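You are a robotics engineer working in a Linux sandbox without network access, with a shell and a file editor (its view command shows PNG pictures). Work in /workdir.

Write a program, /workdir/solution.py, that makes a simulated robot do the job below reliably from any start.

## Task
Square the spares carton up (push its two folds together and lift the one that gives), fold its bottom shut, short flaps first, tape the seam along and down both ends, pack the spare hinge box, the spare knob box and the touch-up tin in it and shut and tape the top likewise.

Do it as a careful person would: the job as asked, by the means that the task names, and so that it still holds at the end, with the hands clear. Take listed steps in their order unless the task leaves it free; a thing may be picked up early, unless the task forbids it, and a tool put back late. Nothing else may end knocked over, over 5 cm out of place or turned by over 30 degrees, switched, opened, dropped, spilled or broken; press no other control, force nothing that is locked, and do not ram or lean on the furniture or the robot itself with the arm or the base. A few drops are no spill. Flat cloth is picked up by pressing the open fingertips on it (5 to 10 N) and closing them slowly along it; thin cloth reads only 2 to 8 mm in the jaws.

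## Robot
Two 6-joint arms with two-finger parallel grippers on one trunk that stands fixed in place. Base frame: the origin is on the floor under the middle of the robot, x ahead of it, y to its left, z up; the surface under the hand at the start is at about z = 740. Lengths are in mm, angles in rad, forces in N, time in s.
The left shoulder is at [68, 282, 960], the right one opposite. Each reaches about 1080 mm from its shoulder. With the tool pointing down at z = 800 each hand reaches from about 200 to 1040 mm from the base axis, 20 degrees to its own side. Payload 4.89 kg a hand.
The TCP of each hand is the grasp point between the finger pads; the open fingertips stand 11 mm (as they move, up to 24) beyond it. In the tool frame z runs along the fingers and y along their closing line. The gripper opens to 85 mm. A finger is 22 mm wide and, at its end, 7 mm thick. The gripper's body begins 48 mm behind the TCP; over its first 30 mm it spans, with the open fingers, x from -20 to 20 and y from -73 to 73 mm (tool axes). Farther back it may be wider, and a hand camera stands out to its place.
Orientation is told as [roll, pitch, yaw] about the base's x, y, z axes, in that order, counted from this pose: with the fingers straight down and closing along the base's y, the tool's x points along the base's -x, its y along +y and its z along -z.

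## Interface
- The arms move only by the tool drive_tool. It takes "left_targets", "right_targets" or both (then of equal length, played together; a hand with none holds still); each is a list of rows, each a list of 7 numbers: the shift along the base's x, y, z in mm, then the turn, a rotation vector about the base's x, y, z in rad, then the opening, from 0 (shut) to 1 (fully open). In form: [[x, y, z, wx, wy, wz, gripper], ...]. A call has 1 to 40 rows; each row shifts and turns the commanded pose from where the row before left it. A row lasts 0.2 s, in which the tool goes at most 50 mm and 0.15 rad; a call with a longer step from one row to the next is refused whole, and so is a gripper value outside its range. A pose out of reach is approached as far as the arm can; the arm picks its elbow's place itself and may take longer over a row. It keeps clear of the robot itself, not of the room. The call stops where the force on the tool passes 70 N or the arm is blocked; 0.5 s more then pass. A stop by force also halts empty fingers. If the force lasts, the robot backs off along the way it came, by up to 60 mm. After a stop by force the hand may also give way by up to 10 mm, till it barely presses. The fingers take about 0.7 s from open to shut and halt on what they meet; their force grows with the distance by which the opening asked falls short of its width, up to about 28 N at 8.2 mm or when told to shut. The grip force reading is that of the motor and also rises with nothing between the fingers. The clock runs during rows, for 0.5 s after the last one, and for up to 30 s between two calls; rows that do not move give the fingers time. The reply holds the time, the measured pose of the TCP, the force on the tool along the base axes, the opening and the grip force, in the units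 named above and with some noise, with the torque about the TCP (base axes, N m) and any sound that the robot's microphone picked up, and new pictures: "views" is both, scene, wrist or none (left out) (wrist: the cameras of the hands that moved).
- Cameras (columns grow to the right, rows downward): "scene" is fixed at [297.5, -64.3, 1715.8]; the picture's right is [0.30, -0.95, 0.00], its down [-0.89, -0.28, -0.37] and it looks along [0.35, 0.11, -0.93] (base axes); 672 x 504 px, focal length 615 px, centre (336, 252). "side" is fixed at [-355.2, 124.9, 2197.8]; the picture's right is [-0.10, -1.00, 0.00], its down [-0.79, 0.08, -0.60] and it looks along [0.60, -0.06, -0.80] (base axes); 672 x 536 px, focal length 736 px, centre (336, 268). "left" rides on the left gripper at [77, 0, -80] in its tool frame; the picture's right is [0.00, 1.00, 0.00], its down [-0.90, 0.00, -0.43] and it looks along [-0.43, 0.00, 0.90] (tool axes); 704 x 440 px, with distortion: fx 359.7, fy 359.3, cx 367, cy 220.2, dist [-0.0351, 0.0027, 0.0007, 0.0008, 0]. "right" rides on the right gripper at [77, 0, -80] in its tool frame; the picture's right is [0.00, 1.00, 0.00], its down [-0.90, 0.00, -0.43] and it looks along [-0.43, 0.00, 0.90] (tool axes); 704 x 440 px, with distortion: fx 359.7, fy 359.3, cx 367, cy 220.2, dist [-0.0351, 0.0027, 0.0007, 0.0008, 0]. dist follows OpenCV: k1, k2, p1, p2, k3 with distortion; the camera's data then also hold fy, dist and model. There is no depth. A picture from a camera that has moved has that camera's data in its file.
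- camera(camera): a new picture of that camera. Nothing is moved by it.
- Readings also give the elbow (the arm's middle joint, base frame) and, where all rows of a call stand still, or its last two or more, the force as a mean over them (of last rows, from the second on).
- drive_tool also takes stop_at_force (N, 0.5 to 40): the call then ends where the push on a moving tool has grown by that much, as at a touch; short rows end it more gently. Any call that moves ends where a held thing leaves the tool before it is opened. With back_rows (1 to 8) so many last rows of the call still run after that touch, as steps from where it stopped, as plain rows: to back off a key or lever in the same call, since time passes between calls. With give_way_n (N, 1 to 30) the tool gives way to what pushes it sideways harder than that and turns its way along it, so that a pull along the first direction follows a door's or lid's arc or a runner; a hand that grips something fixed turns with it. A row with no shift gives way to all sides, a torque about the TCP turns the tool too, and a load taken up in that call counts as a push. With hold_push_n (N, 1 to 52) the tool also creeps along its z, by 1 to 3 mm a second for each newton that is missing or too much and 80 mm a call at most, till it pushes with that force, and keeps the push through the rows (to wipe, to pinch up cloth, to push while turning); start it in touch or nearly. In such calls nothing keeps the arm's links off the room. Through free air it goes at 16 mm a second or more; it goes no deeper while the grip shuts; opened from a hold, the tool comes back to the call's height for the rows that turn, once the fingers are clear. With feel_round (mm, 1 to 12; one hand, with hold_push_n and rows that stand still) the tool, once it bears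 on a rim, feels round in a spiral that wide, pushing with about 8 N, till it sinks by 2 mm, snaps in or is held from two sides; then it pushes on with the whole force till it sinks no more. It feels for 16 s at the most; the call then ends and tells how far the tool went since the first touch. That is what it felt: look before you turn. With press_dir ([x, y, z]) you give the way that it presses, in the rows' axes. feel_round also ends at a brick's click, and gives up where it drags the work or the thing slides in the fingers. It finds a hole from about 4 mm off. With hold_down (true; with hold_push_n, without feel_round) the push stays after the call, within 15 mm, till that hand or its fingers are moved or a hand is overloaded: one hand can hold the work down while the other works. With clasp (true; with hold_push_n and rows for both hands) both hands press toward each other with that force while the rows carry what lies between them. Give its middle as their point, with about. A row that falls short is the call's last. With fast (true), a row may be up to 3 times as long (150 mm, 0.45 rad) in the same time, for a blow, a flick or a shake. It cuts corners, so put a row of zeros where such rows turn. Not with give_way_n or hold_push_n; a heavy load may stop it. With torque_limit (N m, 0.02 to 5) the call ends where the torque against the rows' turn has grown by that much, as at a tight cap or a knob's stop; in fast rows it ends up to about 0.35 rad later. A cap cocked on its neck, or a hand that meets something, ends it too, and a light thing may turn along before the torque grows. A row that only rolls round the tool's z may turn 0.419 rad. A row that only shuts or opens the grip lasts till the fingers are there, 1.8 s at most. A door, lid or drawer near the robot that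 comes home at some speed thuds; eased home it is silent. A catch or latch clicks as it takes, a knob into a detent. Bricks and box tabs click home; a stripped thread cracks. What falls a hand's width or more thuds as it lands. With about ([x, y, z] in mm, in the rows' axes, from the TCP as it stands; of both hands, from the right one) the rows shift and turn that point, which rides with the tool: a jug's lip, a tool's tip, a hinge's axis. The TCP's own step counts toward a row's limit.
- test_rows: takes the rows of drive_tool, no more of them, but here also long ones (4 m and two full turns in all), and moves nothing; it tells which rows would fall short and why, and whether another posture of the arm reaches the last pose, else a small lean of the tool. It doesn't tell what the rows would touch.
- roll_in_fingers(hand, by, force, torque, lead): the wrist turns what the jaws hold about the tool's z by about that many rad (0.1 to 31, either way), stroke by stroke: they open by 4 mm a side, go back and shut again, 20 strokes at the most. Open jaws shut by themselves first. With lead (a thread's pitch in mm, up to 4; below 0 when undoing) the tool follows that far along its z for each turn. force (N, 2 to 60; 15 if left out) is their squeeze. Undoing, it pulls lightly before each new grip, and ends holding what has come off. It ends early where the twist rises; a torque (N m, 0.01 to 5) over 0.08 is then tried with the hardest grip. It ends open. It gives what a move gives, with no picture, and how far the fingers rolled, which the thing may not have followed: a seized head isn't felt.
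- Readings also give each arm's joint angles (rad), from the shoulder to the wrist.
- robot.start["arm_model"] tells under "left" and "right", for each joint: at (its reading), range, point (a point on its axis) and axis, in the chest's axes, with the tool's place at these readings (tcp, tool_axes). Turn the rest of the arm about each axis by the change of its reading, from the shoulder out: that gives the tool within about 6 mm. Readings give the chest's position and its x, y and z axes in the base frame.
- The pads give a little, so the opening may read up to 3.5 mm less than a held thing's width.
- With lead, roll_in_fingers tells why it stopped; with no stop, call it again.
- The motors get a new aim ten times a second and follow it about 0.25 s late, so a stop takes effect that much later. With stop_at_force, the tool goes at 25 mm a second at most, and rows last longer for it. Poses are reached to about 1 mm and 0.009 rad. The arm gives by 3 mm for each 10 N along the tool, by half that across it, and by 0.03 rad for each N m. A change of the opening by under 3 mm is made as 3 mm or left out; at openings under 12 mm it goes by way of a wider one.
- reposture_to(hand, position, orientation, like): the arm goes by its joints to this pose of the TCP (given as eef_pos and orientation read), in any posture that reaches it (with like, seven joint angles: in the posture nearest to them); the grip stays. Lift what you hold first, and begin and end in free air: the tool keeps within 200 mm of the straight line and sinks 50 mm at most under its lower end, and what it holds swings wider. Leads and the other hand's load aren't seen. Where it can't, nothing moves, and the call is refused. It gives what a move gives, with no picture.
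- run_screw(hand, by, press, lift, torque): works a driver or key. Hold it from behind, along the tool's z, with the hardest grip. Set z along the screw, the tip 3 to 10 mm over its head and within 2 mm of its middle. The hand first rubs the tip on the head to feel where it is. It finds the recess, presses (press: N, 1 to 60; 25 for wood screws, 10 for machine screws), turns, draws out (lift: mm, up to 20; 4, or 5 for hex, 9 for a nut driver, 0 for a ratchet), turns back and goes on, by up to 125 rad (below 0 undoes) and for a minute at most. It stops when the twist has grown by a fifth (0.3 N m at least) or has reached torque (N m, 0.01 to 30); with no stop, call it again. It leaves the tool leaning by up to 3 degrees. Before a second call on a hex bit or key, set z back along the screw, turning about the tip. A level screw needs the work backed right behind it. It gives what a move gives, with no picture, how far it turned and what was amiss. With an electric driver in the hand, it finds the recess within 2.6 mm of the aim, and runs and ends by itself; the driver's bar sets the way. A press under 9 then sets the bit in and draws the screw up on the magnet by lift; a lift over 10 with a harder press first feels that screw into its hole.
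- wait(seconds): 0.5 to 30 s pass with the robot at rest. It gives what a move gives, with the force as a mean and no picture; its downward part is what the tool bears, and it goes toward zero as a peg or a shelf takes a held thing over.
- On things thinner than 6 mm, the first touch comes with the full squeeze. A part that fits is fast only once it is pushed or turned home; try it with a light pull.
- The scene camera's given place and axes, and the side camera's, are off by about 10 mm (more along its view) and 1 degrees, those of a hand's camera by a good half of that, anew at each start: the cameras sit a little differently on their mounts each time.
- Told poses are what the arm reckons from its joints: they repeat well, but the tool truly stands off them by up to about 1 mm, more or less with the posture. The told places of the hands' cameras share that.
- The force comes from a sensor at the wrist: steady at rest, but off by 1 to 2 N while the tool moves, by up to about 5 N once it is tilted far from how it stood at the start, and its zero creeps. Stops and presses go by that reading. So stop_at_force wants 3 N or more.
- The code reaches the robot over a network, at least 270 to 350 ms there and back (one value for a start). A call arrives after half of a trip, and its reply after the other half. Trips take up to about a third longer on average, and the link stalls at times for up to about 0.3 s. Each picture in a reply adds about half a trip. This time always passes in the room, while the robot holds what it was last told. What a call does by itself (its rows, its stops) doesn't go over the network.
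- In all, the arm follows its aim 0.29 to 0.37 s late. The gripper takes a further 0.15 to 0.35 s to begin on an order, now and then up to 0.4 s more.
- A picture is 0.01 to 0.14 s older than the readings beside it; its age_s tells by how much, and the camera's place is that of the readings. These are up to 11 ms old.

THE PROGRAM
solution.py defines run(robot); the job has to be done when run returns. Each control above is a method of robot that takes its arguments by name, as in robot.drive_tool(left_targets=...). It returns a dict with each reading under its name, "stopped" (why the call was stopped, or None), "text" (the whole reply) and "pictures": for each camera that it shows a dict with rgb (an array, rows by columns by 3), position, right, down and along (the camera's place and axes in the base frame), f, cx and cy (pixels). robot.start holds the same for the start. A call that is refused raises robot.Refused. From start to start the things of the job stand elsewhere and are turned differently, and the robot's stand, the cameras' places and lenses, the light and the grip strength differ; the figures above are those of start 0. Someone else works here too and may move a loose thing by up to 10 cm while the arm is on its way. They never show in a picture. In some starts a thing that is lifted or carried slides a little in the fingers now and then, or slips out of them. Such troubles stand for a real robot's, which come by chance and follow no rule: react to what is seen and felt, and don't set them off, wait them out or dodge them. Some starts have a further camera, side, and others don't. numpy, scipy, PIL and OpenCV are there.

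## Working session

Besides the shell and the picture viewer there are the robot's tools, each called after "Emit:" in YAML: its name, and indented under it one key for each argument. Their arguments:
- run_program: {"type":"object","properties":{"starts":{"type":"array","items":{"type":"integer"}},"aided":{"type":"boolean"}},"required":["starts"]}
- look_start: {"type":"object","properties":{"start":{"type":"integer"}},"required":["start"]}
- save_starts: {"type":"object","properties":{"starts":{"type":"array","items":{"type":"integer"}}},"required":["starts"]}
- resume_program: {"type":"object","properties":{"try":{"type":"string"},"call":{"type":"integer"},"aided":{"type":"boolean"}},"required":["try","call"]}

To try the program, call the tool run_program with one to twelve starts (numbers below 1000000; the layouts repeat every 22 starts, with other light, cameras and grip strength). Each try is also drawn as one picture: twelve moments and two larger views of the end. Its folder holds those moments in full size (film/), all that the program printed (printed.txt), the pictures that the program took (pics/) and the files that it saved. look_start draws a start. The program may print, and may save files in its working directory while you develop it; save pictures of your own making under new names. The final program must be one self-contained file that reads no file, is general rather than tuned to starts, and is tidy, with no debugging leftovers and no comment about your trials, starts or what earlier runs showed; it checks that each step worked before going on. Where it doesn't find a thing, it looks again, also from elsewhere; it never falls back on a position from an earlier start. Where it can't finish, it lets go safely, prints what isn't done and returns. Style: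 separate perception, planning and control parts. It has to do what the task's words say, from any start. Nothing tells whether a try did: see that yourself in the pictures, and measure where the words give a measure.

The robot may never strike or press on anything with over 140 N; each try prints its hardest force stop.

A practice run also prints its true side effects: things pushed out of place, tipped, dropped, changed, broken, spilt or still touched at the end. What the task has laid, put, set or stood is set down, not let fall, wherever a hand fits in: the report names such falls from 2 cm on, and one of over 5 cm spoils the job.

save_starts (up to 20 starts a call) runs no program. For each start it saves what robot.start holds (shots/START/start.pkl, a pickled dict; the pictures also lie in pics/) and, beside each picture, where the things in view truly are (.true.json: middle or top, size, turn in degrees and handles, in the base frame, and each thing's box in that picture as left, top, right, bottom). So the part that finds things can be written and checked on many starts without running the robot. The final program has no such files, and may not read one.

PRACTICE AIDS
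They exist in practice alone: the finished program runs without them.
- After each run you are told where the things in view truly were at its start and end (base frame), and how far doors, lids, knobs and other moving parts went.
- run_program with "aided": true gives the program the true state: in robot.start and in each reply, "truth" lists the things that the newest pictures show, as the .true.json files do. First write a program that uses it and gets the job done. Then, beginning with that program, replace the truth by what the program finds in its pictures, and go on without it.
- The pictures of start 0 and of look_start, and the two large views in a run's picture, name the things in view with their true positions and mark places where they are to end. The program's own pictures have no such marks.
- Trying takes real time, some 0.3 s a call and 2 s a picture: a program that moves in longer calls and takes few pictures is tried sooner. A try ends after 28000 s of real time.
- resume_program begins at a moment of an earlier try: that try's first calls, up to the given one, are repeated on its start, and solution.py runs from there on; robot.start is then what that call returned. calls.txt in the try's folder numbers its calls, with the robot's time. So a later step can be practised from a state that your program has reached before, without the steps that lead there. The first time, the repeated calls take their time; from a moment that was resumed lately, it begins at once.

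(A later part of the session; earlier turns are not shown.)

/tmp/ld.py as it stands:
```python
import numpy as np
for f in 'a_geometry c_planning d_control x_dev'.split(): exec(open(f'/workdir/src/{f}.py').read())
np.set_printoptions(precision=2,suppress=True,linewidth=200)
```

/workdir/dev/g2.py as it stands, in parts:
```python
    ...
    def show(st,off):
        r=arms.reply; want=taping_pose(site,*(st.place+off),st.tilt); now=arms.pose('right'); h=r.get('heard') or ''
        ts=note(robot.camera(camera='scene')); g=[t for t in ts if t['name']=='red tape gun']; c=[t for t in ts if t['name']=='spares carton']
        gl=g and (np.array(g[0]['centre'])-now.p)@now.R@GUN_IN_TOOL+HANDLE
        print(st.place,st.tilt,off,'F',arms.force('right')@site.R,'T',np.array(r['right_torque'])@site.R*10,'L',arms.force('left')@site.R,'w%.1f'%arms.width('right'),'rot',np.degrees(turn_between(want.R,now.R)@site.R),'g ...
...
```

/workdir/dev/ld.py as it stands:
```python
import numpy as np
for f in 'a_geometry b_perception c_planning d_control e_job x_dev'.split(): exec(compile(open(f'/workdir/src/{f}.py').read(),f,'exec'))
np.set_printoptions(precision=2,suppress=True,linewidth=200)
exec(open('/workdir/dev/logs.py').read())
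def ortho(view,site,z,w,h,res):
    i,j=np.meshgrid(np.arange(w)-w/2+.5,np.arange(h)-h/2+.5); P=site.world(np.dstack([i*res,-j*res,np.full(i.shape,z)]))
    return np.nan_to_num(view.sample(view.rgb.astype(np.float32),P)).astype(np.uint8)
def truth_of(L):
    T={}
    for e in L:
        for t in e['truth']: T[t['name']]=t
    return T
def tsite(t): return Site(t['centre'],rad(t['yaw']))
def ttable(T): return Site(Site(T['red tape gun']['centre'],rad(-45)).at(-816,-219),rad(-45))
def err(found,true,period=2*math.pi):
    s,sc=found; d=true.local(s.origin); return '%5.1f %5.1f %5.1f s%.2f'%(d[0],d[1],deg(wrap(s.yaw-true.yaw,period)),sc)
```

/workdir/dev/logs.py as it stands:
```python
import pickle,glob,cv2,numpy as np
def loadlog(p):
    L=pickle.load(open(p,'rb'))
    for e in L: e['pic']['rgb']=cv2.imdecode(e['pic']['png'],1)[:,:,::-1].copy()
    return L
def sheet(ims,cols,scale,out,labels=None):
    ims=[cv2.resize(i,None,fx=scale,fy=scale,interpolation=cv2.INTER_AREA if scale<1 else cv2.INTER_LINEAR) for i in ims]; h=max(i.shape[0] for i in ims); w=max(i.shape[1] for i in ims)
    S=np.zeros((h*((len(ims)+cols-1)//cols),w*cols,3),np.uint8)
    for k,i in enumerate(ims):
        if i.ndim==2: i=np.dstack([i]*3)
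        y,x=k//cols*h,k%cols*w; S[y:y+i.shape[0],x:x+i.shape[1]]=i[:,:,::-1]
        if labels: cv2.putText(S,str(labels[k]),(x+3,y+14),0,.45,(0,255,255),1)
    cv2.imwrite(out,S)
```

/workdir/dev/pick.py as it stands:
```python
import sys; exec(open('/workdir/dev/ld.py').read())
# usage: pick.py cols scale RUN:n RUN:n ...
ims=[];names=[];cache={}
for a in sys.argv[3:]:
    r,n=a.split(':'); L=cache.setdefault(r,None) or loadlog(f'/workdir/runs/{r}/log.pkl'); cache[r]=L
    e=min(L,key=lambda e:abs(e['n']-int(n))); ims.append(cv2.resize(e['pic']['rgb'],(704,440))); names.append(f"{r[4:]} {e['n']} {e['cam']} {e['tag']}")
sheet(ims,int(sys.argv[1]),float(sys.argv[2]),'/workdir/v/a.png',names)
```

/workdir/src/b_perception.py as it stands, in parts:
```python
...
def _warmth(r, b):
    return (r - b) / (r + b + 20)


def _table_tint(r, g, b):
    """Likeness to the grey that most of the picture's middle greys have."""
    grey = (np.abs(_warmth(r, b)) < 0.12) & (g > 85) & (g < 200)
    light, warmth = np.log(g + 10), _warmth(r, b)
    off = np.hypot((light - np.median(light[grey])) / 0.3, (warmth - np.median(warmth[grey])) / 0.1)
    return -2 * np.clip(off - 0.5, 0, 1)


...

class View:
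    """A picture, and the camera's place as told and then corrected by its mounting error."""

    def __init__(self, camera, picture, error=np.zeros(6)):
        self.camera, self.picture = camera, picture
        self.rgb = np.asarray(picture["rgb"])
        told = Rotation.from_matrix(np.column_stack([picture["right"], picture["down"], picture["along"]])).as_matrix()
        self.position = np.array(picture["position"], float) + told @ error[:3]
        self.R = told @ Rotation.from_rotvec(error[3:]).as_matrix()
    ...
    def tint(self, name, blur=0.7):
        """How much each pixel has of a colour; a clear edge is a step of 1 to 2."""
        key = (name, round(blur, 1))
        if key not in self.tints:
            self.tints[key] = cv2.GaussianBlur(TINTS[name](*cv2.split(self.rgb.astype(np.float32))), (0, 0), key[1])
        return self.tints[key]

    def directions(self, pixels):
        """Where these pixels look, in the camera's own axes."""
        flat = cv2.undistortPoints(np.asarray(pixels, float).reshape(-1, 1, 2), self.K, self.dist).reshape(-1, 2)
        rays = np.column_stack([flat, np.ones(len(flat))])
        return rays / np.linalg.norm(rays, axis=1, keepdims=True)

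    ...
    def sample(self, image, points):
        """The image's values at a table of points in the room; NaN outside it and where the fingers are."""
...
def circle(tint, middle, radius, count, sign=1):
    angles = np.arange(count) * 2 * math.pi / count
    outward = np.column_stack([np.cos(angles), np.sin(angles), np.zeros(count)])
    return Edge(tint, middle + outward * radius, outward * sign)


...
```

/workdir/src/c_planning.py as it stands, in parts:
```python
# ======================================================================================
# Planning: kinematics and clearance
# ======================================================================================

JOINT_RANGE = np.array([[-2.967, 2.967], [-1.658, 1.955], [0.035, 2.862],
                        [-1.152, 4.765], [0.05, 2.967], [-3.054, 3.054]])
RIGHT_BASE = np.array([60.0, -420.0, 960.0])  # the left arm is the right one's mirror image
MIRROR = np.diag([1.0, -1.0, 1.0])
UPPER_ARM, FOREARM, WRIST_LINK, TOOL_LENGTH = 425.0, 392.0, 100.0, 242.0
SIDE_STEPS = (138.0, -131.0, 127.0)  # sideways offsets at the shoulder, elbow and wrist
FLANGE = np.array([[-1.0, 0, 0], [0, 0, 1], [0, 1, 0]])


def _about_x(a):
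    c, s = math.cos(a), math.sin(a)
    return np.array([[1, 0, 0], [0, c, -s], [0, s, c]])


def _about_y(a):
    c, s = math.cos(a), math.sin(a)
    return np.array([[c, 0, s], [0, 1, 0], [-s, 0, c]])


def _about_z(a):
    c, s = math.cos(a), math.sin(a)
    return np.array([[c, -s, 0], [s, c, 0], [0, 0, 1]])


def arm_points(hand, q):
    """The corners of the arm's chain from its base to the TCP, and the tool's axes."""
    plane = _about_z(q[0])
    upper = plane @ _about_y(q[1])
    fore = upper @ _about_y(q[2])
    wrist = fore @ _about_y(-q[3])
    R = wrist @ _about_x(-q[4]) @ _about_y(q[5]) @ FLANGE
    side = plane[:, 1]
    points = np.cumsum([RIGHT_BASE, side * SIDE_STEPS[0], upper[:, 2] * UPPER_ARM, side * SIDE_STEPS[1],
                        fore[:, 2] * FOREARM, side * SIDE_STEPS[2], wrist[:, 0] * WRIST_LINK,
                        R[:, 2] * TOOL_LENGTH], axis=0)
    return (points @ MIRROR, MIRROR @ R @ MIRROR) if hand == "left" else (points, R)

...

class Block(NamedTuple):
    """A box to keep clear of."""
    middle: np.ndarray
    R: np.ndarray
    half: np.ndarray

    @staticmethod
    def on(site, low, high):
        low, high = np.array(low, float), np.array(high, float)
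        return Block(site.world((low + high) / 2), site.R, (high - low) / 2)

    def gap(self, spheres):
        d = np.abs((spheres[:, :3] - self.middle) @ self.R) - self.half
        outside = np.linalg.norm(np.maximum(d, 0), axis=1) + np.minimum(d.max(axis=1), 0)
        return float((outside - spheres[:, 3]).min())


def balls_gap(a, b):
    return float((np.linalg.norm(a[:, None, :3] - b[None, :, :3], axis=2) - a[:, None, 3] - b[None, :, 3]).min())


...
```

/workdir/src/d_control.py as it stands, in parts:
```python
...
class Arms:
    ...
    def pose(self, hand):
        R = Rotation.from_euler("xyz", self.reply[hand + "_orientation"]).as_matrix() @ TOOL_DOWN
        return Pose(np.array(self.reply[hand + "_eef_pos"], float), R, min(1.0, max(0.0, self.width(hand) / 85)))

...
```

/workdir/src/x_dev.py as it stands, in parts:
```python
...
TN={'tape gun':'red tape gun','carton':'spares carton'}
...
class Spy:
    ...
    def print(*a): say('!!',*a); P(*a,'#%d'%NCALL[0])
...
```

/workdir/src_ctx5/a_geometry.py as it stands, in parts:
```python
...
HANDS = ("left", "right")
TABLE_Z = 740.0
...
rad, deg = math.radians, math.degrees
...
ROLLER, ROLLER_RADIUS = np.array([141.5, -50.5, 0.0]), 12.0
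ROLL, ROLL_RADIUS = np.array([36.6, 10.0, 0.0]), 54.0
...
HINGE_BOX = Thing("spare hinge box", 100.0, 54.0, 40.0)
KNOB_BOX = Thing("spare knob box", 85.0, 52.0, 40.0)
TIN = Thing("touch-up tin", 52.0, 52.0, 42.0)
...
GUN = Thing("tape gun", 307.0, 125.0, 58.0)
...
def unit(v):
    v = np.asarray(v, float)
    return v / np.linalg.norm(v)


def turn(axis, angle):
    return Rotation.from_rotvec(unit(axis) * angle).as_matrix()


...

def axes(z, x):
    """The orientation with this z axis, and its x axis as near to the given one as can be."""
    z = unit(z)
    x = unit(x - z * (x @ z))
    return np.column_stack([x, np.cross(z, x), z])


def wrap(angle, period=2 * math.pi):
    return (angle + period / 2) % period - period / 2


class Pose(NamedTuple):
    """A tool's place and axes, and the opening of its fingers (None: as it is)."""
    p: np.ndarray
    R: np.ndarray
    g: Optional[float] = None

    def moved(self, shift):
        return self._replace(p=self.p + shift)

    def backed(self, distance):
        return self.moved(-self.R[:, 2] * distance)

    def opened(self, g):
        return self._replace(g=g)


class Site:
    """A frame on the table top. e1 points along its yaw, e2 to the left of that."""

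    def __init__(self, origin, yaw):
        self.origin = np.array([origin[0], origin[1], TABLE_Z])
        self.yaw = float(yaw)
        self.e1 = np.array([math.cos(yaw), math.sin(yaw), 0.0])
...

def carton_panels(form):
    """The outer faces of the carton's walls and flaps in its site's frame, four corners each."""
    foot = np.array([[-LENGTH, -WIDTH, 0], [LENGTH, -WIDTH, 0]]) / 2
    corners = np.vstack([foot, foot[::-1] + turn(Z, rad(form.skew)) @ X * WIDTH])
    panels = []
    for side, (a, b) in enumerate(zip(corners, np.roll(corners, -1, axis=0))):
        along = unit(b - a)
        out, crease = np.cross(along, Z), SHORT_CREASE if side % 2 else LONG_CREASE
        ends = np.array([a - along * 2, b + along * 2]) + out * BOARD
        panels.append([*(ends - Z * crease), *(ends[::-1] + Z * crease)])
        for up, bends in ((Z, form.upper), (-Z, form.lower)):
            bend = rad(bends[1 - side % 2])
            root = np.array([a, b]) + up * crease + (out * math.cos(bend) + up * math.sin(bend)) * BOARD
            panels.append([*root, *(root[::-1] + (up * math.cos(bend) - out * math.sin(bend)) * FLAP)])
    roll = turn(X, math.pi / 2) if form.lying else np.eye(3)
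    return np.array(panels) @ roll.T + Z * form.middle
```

```bash
cd /workdir; for s in 12 61 44; do echo "== $s"; grep "roll \[ *-1[123]\|  cut\|tape the left" runs/042_start$s/out.txt | sed 's/    roll //; s/ \+/ /g; s/ #[0-9]*//; s/[][]//g' | cut -c1-60 | head -$([ $s = 12 ] && echo 42 || echo 21) | paste -d'|' - - - ; done
```

```text
== 12
-112. 202.5 -10 -1. -5.6 0.5 2.9 |-122.5 201.5 -10 -1. -6.2 1.7 6.2 rip |-126.6 200.8 -10 -1. -4.7 -0.1 5.6 
-131. 198. -10 -1.4 -3.7 -1.6 1.4 |-133.8 193.6 -10 -0.8 -4.2 -3.1 3.1 |-135.5 184.5 -10 -0.8 -4.2 -1.5 0.2 rip 
-135.5 172.5 -10  1.8 -4.2 -2.9 0.8 rip |-135.5 160.5 -10  2.7 -4.2 -3.7 0.5 |-135.5 148.5 -10  2.9 -4.2 -4.4 0.7 rip 
-135.5 136.5 -10  2.6 -4.2 -3.9 0.3 |-135.5 124.5 -10  2.6 -4.2 -3.3 0.7 |-135.5 124.5 -7  3.2 -4.2 -4. 0. 
-135.5 124.5 -4  3.2 -4.2 -5.9 1.9 |-135.5 124.5 -1  3.2 -4.2 -8.2 3.5 |-135.5 124.5 2  1.9 -4.2 -10.3 5.6 
-135.5 124.5 5 -1.2 -4.2 -10.8 6.3 |-135.5 124.5 8 -5.2 -4.2 -10.1 6.2 |-135.5 124.5 11 -7.6 -4.2 -10.7 8.1 
-135.5 124.5 14 -12.1 -4.2 -11.4 8.6 | cut 14 |l F 4.8 -1.7 13.  w12.9 |r F-5.2 0.9 1.6 w22.8 | tape the left end 31 34 33 33 32 32 32 32
-112. 121. -10 -1. -8.2 0.6 4.2 rip |-122.5 120.  -10 -1. -8.5 -2.5 5.8 |-126.6 119.3 -10 -1. -7.2 0.2 0.2 
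-131. 116.5 -10  0.4 -11.  -0. 0.4 |-133.8 112.1 -10  2.6 -13.2 -2.2 0.3 rip |-135.5 103.  -10  6.1 -14.5 -2. 0.1 
-135.5 91.  -10  8.2 -14.5 -3.7 0.8 |-135.5 79.  -10  8.4 -14.5 -3.6 0.4 rip |-135.5 67.  -10  8.8 -14.5 -5.2 0.8 snap, rip 
-135.5 55.  -10  7.8 -14.5 -3.4 1.  |-135.5 43.  -10  8.3 -14.5 -3.4 0.1 rip |-135.5 43.  -7  8.7 -14.5 -5.6 1.  
-135.5 43.  -4  8.7 -14.5 -10.6 4.1 |-135.5 43.  -1  5. -14.5 -11.5 4.7 |-135.5 43.  2  2.3 -14.5 -12.7 7.  
-135.5 43.  5  -2.2 -14.5 -11.3 7.3 |-135.5 43.  8  -6.2 -14.5 -11.5 7.6 |-135.5 43.  11  -9.6 -14.5 -12.3 8.7 
-135.5 43.  14 -14.6 -14.5 -10.5 8.2 | cut 14 |l F 2.7 -2.2 14.6 w12.9 |r F-5. 0.5 1.7 w23.2 | tape the left end 34 34 34 33 33 33 31 32
== 61
-112. 202.5 -10 -1. -5.2 1. 4.4 rip |-122.5 201.5 -10 -1. -5.4 -0.1 6.7 |-126.6 200.8 -10 -1. -3.1 -0.7 1.4 
-131. 198. -10 -0.7 -4.1 -1. 3.8 |-133.8 193.6 -10 -0.3 -4.4 -2.9 8.5 |-135.5 184.5 -10 -0.1 -5.6 -2.5 0.9 
-135.5 172.5 -10  1. -5.6 -2.4 0.7 |-135.5 160.5 -10  2.9 -5.6 -3.2 1.2 rip |-135.5 148.5 -10  3.5 -5.6 -4.2 1.1 rip 
-135.5 136.5 -10  3.4 -5.6 -3.9 1.  |-135.5 124.5 -10  3.5 -5.6 -4.5 0.9 |-135.5 124.5 -7  3.1 -5.6 -3.7 -0.6 
-135.5 124.5 -4  3.1 -5.6 -6.8 2.  |-135.5 124.5 -1  3.1 -5.6 -11. 4.6 |-135.5 124.5 2 -0.5 -5.6 -9.6 4.8 
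-135.5 124.5 5 -2.7 -5.6 -12.2 6.7 |-135.5 124.5 8 -7.1 -5.6 -10.2 6.3 |-135.5 124.5 11 -10.9 -5.6 -10.7 8.2 
-135.5 124.5 14 -15. -5.6 -10.7 7.7 | cut 14 |l F-0.3 0.7 15.8 w13.3 |r F-8.5 -1.4 -0.7 w23.2 | tape the left end 30 29 27 29 27 28 30 30
== 44
-112. 202.5 -10 -1. -4.5 0.6 4.1 rip |-122.5 201.5 -10 -1. -4.9 0.8 5.8 |-126.6 200.8 -10 -1. -2.3 -1.5 2.1 
-131. 198. -10 -0.6 -3.4 -0.6 2.6 |-133.8 193.6 -10 -0.3 -3.7 -3.3 1.4 rip |-135.5 184.5 -10  0.1 -3.9 -1.5 -0.2 
-135.5 172.5 -10  2.9 -3.9 -2.3 0.8 |-135.5 160.5 -10  3.6 -3.9 -3.8 0.6 rip |-135.5 148.5 -10  3.7 -3.9 -3. 0.2 
-135.5 136.5 -10  4.5 -3.9 -3.6 0.6 |-135.5 124.5 -10  4.9 -3.9 -3.5 0.4 |-135.5 124.5 -7  5.3 -3.9 -4.1 -0.2 
-135.5 124.5 -4  5.3 -3.9 -7.5 1.6 |-135.5 124.5 -1  5.3 -3.9 -10.7 4.7 |-135.5 124.5 2  2.6 -3.9 -12.2 5.2 
-135.5 124.5 5 -1.4 -3.9 -10.4 5.2 |-135.5 124.5 8 -4.8 -3.9 -10.4 6.1 |-135.5 124.5 11 -8.2 -3.9 -11.7 8.4 
-135.5 124.5 14 -12. -3.9 -11.9 8.5 | cut 14 |l F 2.7 -2.1 13.8 w12.8 |r F-6.2 1.5 2.6 w23.2 | tape the left end 26 28 26 26 25 24 25 11
```

```bash
cd /workdir
cat > dev/crops.py <<'E'
import sys; exec(open('/workdir/dev/ld.py').read())
import glob
name=sys.argv[1]; half=float(sys.argv[2]); ims=[]
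def proj(v,P):
    return cv2.projectPoints((np.atleast_2d(P)-v.position)@v.R,np.zeros(3),np.zeros(3),v.K,v.dist)[0][:,0]
for r in sys.argv[3:]:
    L=loadlog(f'/workdir/runs/{r}/log.pkl'); err={e['cam']:e['error'] for e in L}; row=[]
    for e in L:
        t=[t for t in e['truth'] if t['name']==name]
        if not t or e['cam'] not in HANDS: continue
        v=View(e['cam'],e['pic'],err[e['cam']]); c=np.array(t[0]['centre'],float); d=(c-v.position)@v.R[:,2]
        u=proj(v,c)[0]; h=half*360/d
        if d>520 or not(h<u[0]<704-h and h<u[1]<440-h): continue
        row.append(cv2.resize(cv2.getRectSubPix(v.rgb,(int(2*h),int(2*h)),tuple(u.astype(float))),(100,100),interpolation=cv2.INTER_CUBIC))
    idx=np.unique(np.linspace(0,len(row)-1,12).astype(int)); row=[row[i] for i in idx]; row+=[np.zeros((100,100,3),np.uint8)]*(12-len(row)); ims.append(np.hstack(row))
cv2.imwrite('/workdir/v/a.png',np.vstack(ims)[:,:,::-1])
E
python3 dev/crops.py "touch-up tin" 55 042_start3 042_start12 042_start61 042_start63 042_start65 042_start44 041_start9 039_start1
```

```text
(no output)
```

View /workdir/v/a.png

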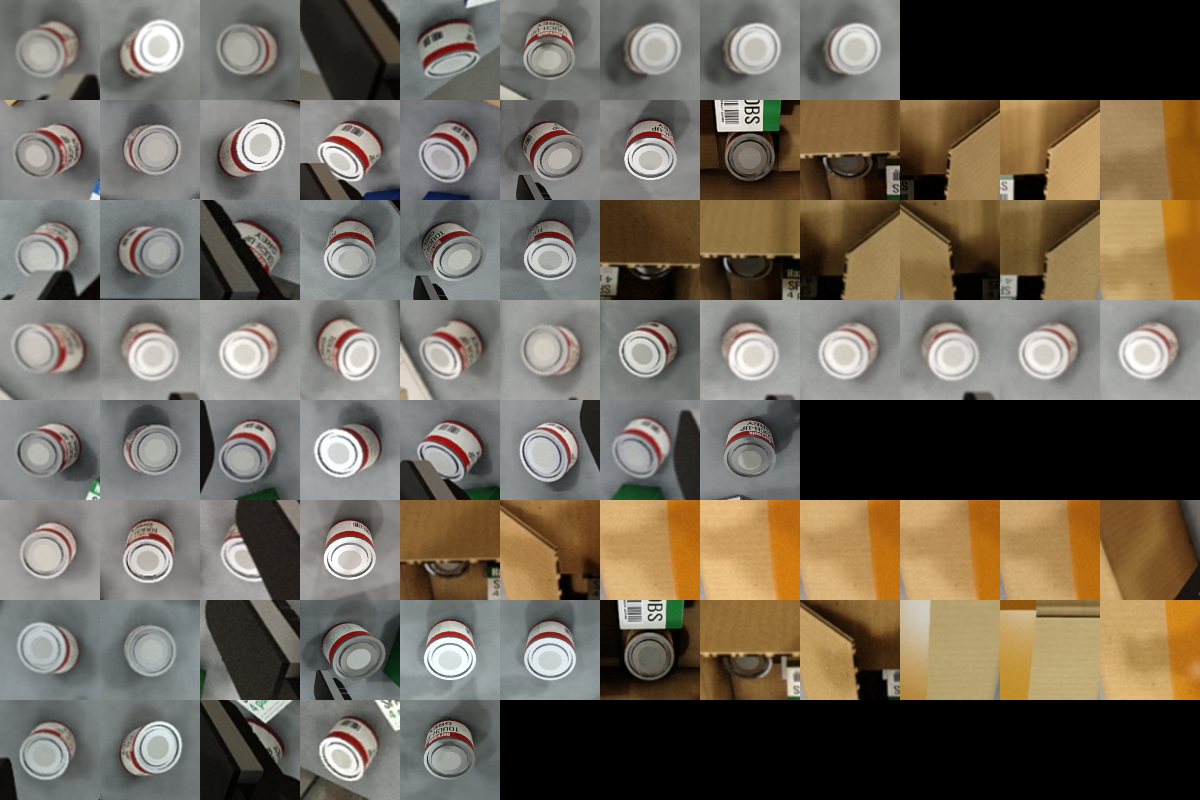

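```bash
cd /workdir; python3 dev/crops.py "spare hinge box" 72 042_start12 042_start63 042_start44; cp v/a.png v/b.png; python3 dev/crops.py "spare knob box" 66 042_start12 042_start63 042_start44; python3 - <<'E'
import cv2,numpy as np,pickle
a=np.vstack([cv2.imread('/workdir/v/b.png'),cv2.imread('/workdir/v/a.png')])[:,:900]
exec(open('/workdir/dev/ld.py').read())
L=loadlog('/workdir/runs/042_start44/log.pkl'); g=[e for e in L if e['n']>642 and e['cam']=='right'][:2]
b=np.vstack([cv2.resize(e['pic']['rgb'][:,:,::-1],(480,300)) for e in g])
cv2.imwrite('/workdir/v/a.png',np.hstack([a,b]))
E
```

```text
(no output)
```

View /workdir/v/a.png

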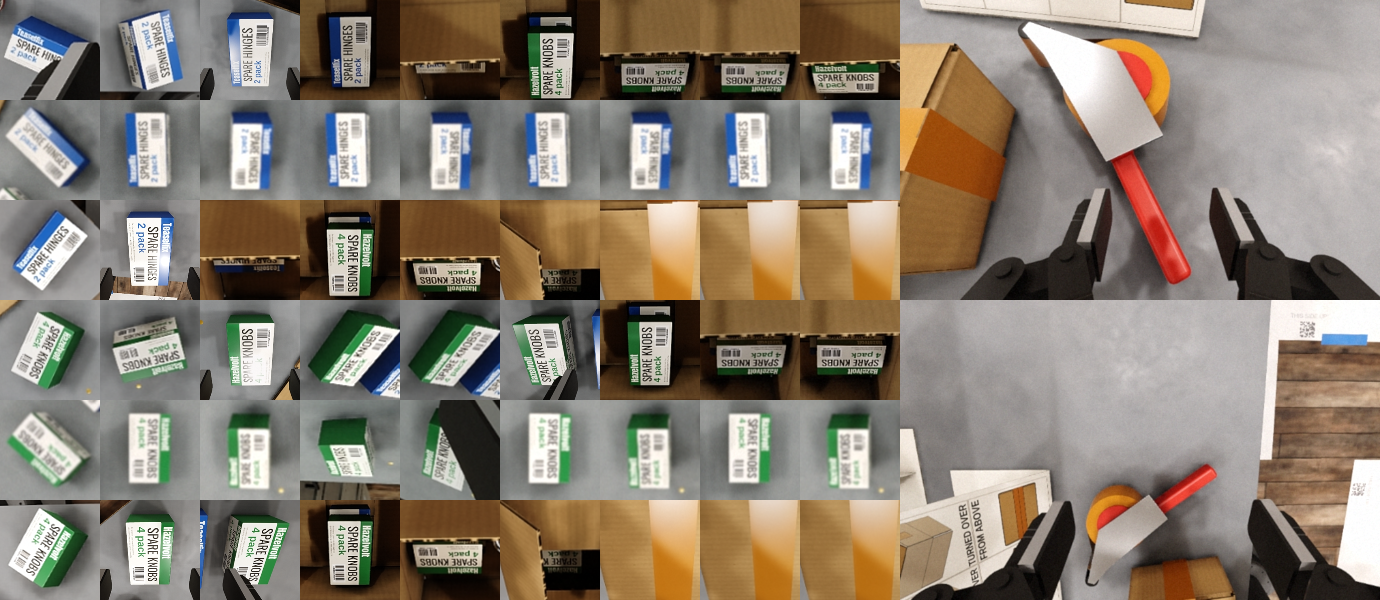

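```bash
cd /workdir; cat > dev/edit.py <<'E'
def sub(f,a,b):
    s=open(f).read(); assert s.count(a)==1,(f,a[:80],s.count(a)); open(f,'w').write(s.replace(a,b))
def between(f,a,z,b):
    s=open(f).read(); assert s.count(a)==1,(f,a,s.count(a)); i=s.index(a); j=s.index(z,i+1) if z else len(s); open(f,'w').write(s[:i]+b+s[j:])
G,P,C,J,B,XD=['/workdir/src/'+n+'.py' for n in ('a_geometry','c_planning','d_control','e_job','b_perception','x_dev')]
E
python3 - <<'E'
exec(open('/workdir/dev/edit.py').read())
# Block moves to geometry
s=open(P).read(); i=s.index('class Block(NamedTuple):'); j=s.index('def balls_gap'); blk=s[i:j]; open(P,'w').write(s[:i]+s[j:])
blk=blk.rstrip()+'''

    def depths(self, eye, rays):
        """How far each ray from a point goes before it meets the box; infinite if it passes."""
        walls = (np.outer((-1, 1), self.half)[:, None] - (eye - self.middle) @ self.R) / (rays @ self.R + 1e-9)
        near, far = walls.min(axis=0).max(axis=1), walls.max(axis=0).min(axis=1)
        return np.where((0 < near) & (near < far), near, np.inf)


'''
sub(G,'def carton_panels(form):',blk+'def carton_panels(form):')
sub(G,'''    """A tool's place and axes, and the opening of its fingers (None: as it is)."""''','''    """A tool's or thing's place and axes, and the opening of a tool's fingers (None: as it is)."""''')
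sub(G,'''        return self._replace(g=g)
''','''        return self._replace(g=g)

    def then(self, inner):
        """A pose given in this pose's frame, in the frame that this one is given in."""
        return Pose(self.p + self.R @ inner.p, self.R @ inner.R, inner.g)

    def inverse(self):
        return Pose(-self.p @ self.R, self.R.T)
''')
sub(G,'''def axes(z, x):''','''def turn_onto(a, b):
    """The shortest turn that takes one direction to another."""
    return Rotation.align_vectors([b], [a])[0].as_matrix()


def angle_between(a, b):
    return math.acos(np.clip(unit(a) @ unit(b), -1, 1))


def axes(z, x):''')
between(B,'def _table_tint','class View:','''def _redness(r, g, b):
    return np.minimum(r + b - 2 * g, r - b) / (r + g + b + 30)


def _blueness(r, g, b):
    return (b - np.maximum(r, g)) / (r + g + b + 30)


def _greenness(r, g, b):
    return (g - np.maximum(r, b)) / (r + g + b + 30)


def _verdict(measure, no, yes):
    """-1 where a measure says no, 1 where it says yes, and a ramp between."""
    return np.clip(2 * (measure - no) / (yes - no) - 1, -1, 1)


def _table_tint(r, g, b):
    """Likeness to the grey that most of the picture's middle greys have."""
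    grey = (np.abs(_warmth(r, b)) < 0.12) & (g > 85) & (g < 200)
    light, warmth = np.log(g + 10), _warmth(r, b)
    off = np.hypot((light - np.median(light[grey])) / 0.3, (warmth - np.median(warmth[grey])) / 0.1)
    return -2 * np.clip(off - 0.5, 0, 1)


def _print_paint(r, g, b):
    """Likeness to a label or a lid: without colour, and bright or full of fine contrast."""
    light = np.log(g + 15)
    detail = cv2.GaussianBlur(np.abs(cv2.GaussianBlur(light, (0, 0), 0.8) - cv2.GaussianBlur(light, (0, 0), 3)), (0, 0), 2)
    colour = np.maximum(np.abs(_warmth(r, b)), 2 * _greenness(r, g, b))
    return np.minimum(_verdict(colour, 0.28, 0.14), np.maximum(_verdict(detail, 0.015, 0.06), _verdict(g, 175, 215)))


TINTS = {
    "table": _table_tint,
    "warm": lambda r, g, b: _warmth(r, b),
    "white": lambda r, g, b: 4 * np.log(np.minimum(np.minimum(r, g), b) + 15),
    "card": lambda r, g, b: 7 * np.clip(_warmth(r, b), 0.04, 0.32),
    "red": lambda r, g, b: 9 * np.clip(_redness(r, g, b), 0.03, 0.25),
    "blue": lambda r, g, b: 11 * np.clip(_blueness(r, g, b), 0.03, 0.21),
    "green": lambda r, g, b: 11 * np.clip(_greenness(r, g, b), 0.01, 0.19),
    "red paint": lambda r, g, b: _verdict(_redness(r, g, b), 0.04, 0.18),
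    "blue paint": lambda r, g, b: _verdict(_blueness(r, g, b), 0.04, 0.12),
    "green paint": lambda r, g, b: _verdict(_greenness(r, g, b), 0.02, 0.08),
    "tape": lambda r, g, b: 0.4 * _verdict(_warmth(r, b), 0.25, 0.6),
    "print": _print_paint,
}


''')
sub(B,'''"""How much each pixel has of a colour; a clear edge is a step of 1 to 2."""''','''"""How much each pixel has of a colour; at a clear edge it steps by 1 to 2."""''')
open(B,'a').write('''# ======================================================================================
# Perception: finding things in any pose by their colours
# ======================================================================================

class Patch(NamedTuple):
    """Evenly spread points on the part of a thing that has one tint, and their normals, from the thing's middle."""
    tint: str
    points: np.ndarray
    normals: np.ndarray


def _spread(low, high, step):
    return np.linspace(low, high, 2 * max(1, round((high - low) / step)) + 1)[1::2]


def cuboid_skin(low, high, step):
    """Points on a cuboid's faces, each followed by its normal."""
    rows = []
    for axis, (bound, sign) in itertools.product(range(3), ((low, -1), (high, 1))):
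        ranges = [[bound[k]] if k == axis else _spread(low[k], high[k], step) for k in range(3)]
        rows += [(*point, *np.eye(3)[axis] * sign) for point in itertools.product(*ranges)]
    return np.array(rows)


def cylinder_skin(middle, radius, height, step):
    """Points on an upright cylinder's wall and ends, each followed by its normal."""
    def ring(r):
        return [turn(Z, angle) @ X for angle in _spread(0, 2 * math.pi, step / r)]

    rows = [(*(middle + out * radius + Z * z), *out) for out in ring(radius) for z in _spread(-height / 2, height / 2, step)]
    rows += [(*(middle + out * r + up * height / 2), *up) for r in _spread(0, radius, step) for out in ring(r) for up in (Z, -Z)]
    return np.array(rows)


def patch(tint, skin):
    skin = np.random.default_rng(0).permutation(skin).astype(np.float32)
    return Patch(tint, skin[:, :3], skin[:, 3:])


def box_body(item, paint):
    """A coloured box with a label on most of its top and of one long side."""
    half = np.array([item.length, item.width, item.height]) / 2
    skin = cuboid_skin(-half, half, 6.7)
    _, y, z, _, normal_y, normal_z = skin.T
    label = ((normal_z > 0) & (y < half[1] / 2)) | ((normal_y < 0) & (z < half[2] / 2))
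    return [patch(paint, skin[~label]), patch("print", skin[label])]


def tin_body(item):
    """A bright tin with a red band under its lid."""
    skin = cylinder_skin(0 * Z, item.width / 2, item.height, 4.2)
    band = (skin[:, 2] > 4) & (skin[:, 2] < 17)
    return [patch("red paint", skin[band]), patch("print", skin[~band])]


def gun_body():
    """The red handle and hub, the roll and the tape that leads to the roller; a plate hides part of the underside."""
    roll = cylinder_skin(ROLL, ROLL_RADIUS, 50, 7.5)
    roll = roll[(roll[:, 5] > -0.5) | (roll[:, 1] > ROLL[1] + 8)]
    hub = np.linalg.norm(roll[:, :2] - ROLL[:2], axis=1) < 37
    handle = cuboid_skin((-152.5, -28, -13), (-18, -5, 13), 7.5)
    roller = cylinder_skin(ROLLER, ROLLER_RADIUS, 50, 7.5)
    return [patch("red paint", np.vstack([handle[handle[:, 3] < 0.5], roll[hub]])),
            patch("tape", np.vstack([roll[~hub], roller[roller[:, 3:5].sum(axis=1) > 0.5]]))]


BODIES = {HINGE_BOX: box_body(HINGE_BOX, "blue paint"), KNOB_BOX: box_body(KNOB_BOX, "green paint"),
          TIN: tin_body(TIN), GUN: gun_body()}  # the first patch has the colour that gives the thing away
SKINS = {thing: np.vstack([part.points for part in body]) for thing, body in BODIES.items()}
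BODY_SEEN = 0.3  # the score from which a body counts as seen


def under_middle(thing, R):
    """How far a thing reaches down from its middle in one orientation, or in each of several."""
    return -(R[..., 2, :] @ SKINS[thing].T).min(axis=-1)


class BodyFit:
    """Finds the pose in which a thing best covers its colours in some views; blocks may hide parts of it."""

    def __init__(self, thing, views, blocks):
        self.thing, self.views, self.random = thing, views, np.random.default_rng(0)
        self.rays, self.depths = [], []
        for view in views:
            rows, columns = view.rgb.shape[:2]
            rays = view.directions(np.dstack(np.meshgrid(np.arange(0, columns, 2), np.arange(0, rows, 2)))) @ view.R.T
            depths = np.min([np.full(len(rays), 5000), *(block.depths(view.position, rays) for block in blocks)], axis=0)
            self.rays.append(rays)
            self.depths.append(cv2.resize(depths.reshape(rows // 2, -1).astype(np.float32), (columns, rows)))

    def evidence(self, p, R, blur, thinning=1):
        """For each pose and patch, how much of what the views show agrees with it, and how much they show."""
        sums = np.zeros((2, len(p), len(BODIES[self.thing])))
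        turns = R.transpose(0, 2, 1).astype(np.float32)
        for k, (tint, points, normals) in enumerate(BODIES[self.thing]):
            points, normals = p[:, None].astype(np.float32) + points[::thinning] @ turns, normals[::thinning] @ turns
            for view, depths in zip(self.views, self.depths):
                sight = view.position.astype(np.float32) - points
                distance = np.sqrt(np.einsum("ijk,ijk->ij", sight, sight))
                verdict, free = np.moveaxis(np.nan_to_num(view.sample(np.dstack([view.tint(tint, blur), depths]), points)), 2, 0)
                weight = np.maximum(np.einsum("ijk,ijk->ij", normals, sight) / distance, 0) * (distance < free + 8)
                sums[:, :, k] += (weight * verdict).sum(axis=1), weight.sum(axis=1)
        return sums

    def seeds(self, near, reach, foot, count=5000):
        """Random poses that put some point of the thing's telltale colour on a pixel of that colour."""
        tint, points, _ = BODIES[self.thing][0]
        eyes, rays = [], []
        for view, all_rays in zip(self.views, self.rays):
            lit = all_rays[(view.tint(tint)[::2, ::2].ravel() > 0) & (all_rays[:, 2] < -0.3)]
            lit = lit[np.linalg.norm(np.cross(near - view.position, lit), axis=1) < reach]
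            eyes += [view.position] * len(lit)
            rays += list(lit)
        if not rays:
            return None
        pick = self.random.integers(len(rays), size=count)
        eyes, rays = np.array(eyes)[pick], np.array(rays)[pick]
        flat = Rotation.from_euler("xz", self.random.random((count, 2)) * 2 * math.pi // (math.pi, 1e-3) * (math.pi, 1e-3))
        R, feet = flat.as_matrix(), np.full(count, foot or 0.0)
        if foot is None:
            R[count // 5:] = Rotation.random(count - count // 5, self.random).as_matrix()
            feet[::3] = self.random.uniform(0, 190, len(feet[::3]))
        offsets = np.einsum("ijk,ik->ij", R, points[self.random.integers(len(points), size=count)])
        heights = TABLE_Z + feet + under_middle(self.thing, R) + offsets[:, 2]
        return eyes + rays * ((heights - eyes[:, 2]) / rays[:, 2])[:, None] - offsets, R

    def improve(self, p, R, step, freedom, thinning):
        """Moves each pose toward the best of some random ones about a step away."""
        levers = np.sqrt(SKINS[self.thing].var(axis=0).sum() - SKINS[self.thing].var(axis=0))

        def stepped(steps):
            turns = Rotation.from_rotvec((steps[..., 3:] / levers).reshape(-1, 3)).as_matrix()
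            new_R = np.repeat(R, steps.shape[1], axis=0) @ turns
            new_p = (p[:, None] + steps[..., :3]).reshape(-1, 3)
            new_p[:, 2] = np.maximum(new_p[:, 2], TABLE_Z + under_middle(self.thing, new_R))
            return new_p, new_R

        steps = self.random.normal(0, step, (len(p), 24, 6)) * freedom
        steps = np.concatenate([steps, -steps], axis=1)
        agreement = self.evidence(*stepped(steps), max(1.5, step * 0.6), thinning)[0].sum(axis=1).reshape(len(p), -1)
        best = np.argsort(-agreement, axis=1)[:, :8, None]
        return stepped(np.take_along_axis(steps, best, axis=1).mean(axis=1, keepdims=True))

    def find(self, near, reach, foot=None):
        """The best pose within reach of a point, and its score. Given a foot, the thing lies flat at that height."""
        seeds = self.seeds(near, reach, foot)
        if seeds is None:
            return Pose(near, np.eye(3)), 0.0
        (p, R), freedom = seeds, np.ones(6) if foot is None else np.array([1, 1, 0, 0, 0, 1])
        for keep, step, thinning in ((40, 9, 6), (14, 6, 4), (5, 3.5, 2), (2, 2, 1), (1, 1, 1)):
            best = np.argsort(-self.evidence(p, R, max(1.5, step * 0.6), thinning)[0].sum(axis=1))[:keep]
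            p, R = p[best], R[best]
            for _ in range(7):
                p, R = self.improve(p, R, step, freedom, thinning)
        agreed, shown = self.evidence(p, R, 1.0)[:, 0]
        return Pose(p[0], R[0]), float(min(agreed.sum() / (shown.sum() + 30), agreed[0] / (shown[0] + 5)))


''')
E
cat > dev/fit.py <<'E'
import sys,time; exec(open('/workdir/dev/ld.py').read())
BYNAME={'hinge':HINGE_BOX,'knob':KNOB_BOX,'tin':TIN,'gun':GUN}
def proj(v,P): return cv2.projectPoints((np.atleast_2d(P).astype(float)-v.position)@v.R,np.zeros(3),np.zeros(3),v.K,v.dist)[0][:,0]
def overlay(v,thing,pose,size=220):
    d=np.linalg.norm(pose.p-v.position); h=(thing.length*0.55+25)*360/d; c=proj(v,pose.p)[0]; k=size/(2*h)
    im=cv2.warpAffine(v.rgb,np.array([[k,0,size/2-k*c[0]],[0,k,size/2-k*c[1]]]),(size,size),flags=cv2.INTER_CUBIC)
    for part,col in zip(BODIES[thing],((255,255,0),(255,0,255))):
        P=pose.p+part.points@pose.R.T; N=part.normals@pose.R.T; P=P[((v.position-P)*N).sum(1)>0]
        if len(P):
            for u in (proj(v,P)-c)*k+size/2:
                if abs(u).max()<1e4: cv2.circle(im,(int(round(u[0])),int(round(u[1]))),0,col,-1)
    return im
_L={}
def getlog(r):
    if r not in _L: _L[r]=loadlog(f'/workdir/runs/{r}/log.pkl')
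    return _L[r]
def getviews(r,ns):
    L=getlog(r); err={e['cam']:e['error'] for e in L}; E=[e for e in L if e['n'] in ns]
    return [View(e['cam'],e['pic'],err[e['cam']]) for e in E],E
def report(thing,pose,score,E):
    ts=[t for e in E for t in e['truth'] if t['name']==TN.get(thing.name,thing.name)]
    tilt=deg(angle_between(pose.R[:,2],Z)); x=''
    if ts: t=ts[-1]; x='err %s dyaw %.0f truetilt %s'%(np.round(pose.p-t['centre'],1),deg(wrap(math.atan2(pose.R[1,0],pose.R[0,0])-rad(t['yaw']))),t['tilt'])
    return '%s s%.2f tilt%.0f foot%.0f %s'%(thing.name[-9:],score,tilt,pose.p[2]-740-under_middle(thing,pose.R),x)
E
cat > /tmp/t1.py <<'E'
exec(open('/workdir/dev/fit.py').read())
print({t.name:[len(p.points) for p in b] for t,b in BODIES.items()})
rows=[]
def go(r,ns,name,near,reach,foot=None):
    V,E=getviews(r,ns); th=BYNAME[name]; t0=time.time(); pose,s=BodyFit(th,V,[]).find(np.array([*near,780.]),reach,foot)
    print(r,[e['n'] for e in E],report(th,pose,s,E),'%.1fs'%(time.time()-t0)); ims=[overlay(v,th,pose,200) for v in V[:3]]; rows.extend(ims+[np.zeros((200,200,3),np.uint8)]*(3-len(ims)))
print([(e['n'],e['cam']) for e in getlog('042_start3') if 145<e['n']<160],[(e['n'],e['cam']) for e in getlog('042_start44') if e['n']>642])
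go('042_start3',[149,151,156],'gun',(794,-252),300)
go('042_start44',[645,647,653],'gun',(848,-184),300)
go('042_start63',[38],'tin',(650,0),350); go('042_start63',[38,40],'tin',(650,0),350)
go('042_start63',[38,40],'hinge',(650,0),350); go('042_start63',[38,40],'knob',(650,0),350)
cv2.imwrite('/workdir/v/a.png',np.vstack([np.hstack(rows[i:i+6]) for i in range(0,len(rows),6)])[:,:,::-1])
E
python3 /tmp/t1.py
```

```text
{'spare hinge box': [366, 150], 'spare knob box': [330, 130], 'touch-up tin': [117, 507], 'tape gun': [336, 456]}
[(146, 'right'), (149, 'right'), (151, 'right'), (154, 'left'), (156, 'left'), (158, 'left')] [(646, 'right'), (648, 'right'), (651, 'left'), (653, 'left'), (655, 'left')]
042_start3 [149, 151, 156] tape gun s0.45 tilt89 foot-0 err [ 1.8 -0.8  1.1] dyaw 1 truetilt 90 2.0s
042_start44 [653] tape gun s0.00 tilt159 foot64 err [110.6 166.7 103.7] dyaw 22 truetilt 176 0.8s
042_start63 [38] ch-up tin s-0.47 tilt38 foot-0 err [-11.1  -3.   10.2] dyaw 161 truetilt 0 0.7s
042_start63 [38, 40] ch-up tin s-0.63 tilt9 foot-0 err [-4.5 -5.6  3.5] dyaw -167 truetilt 0 1.3s
042_start63 [38, 40] hinge box s0.41 tilt4 foot1 err [0.4 0.2 4.1] dyaw -2 truetilt 0 1.1s
042_start63 [38, 40]  knob box s0.50 tilt5 foot0 err [-0.8 -2.2  3.9] dyaw 1 truetilt 0 0.9s
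```

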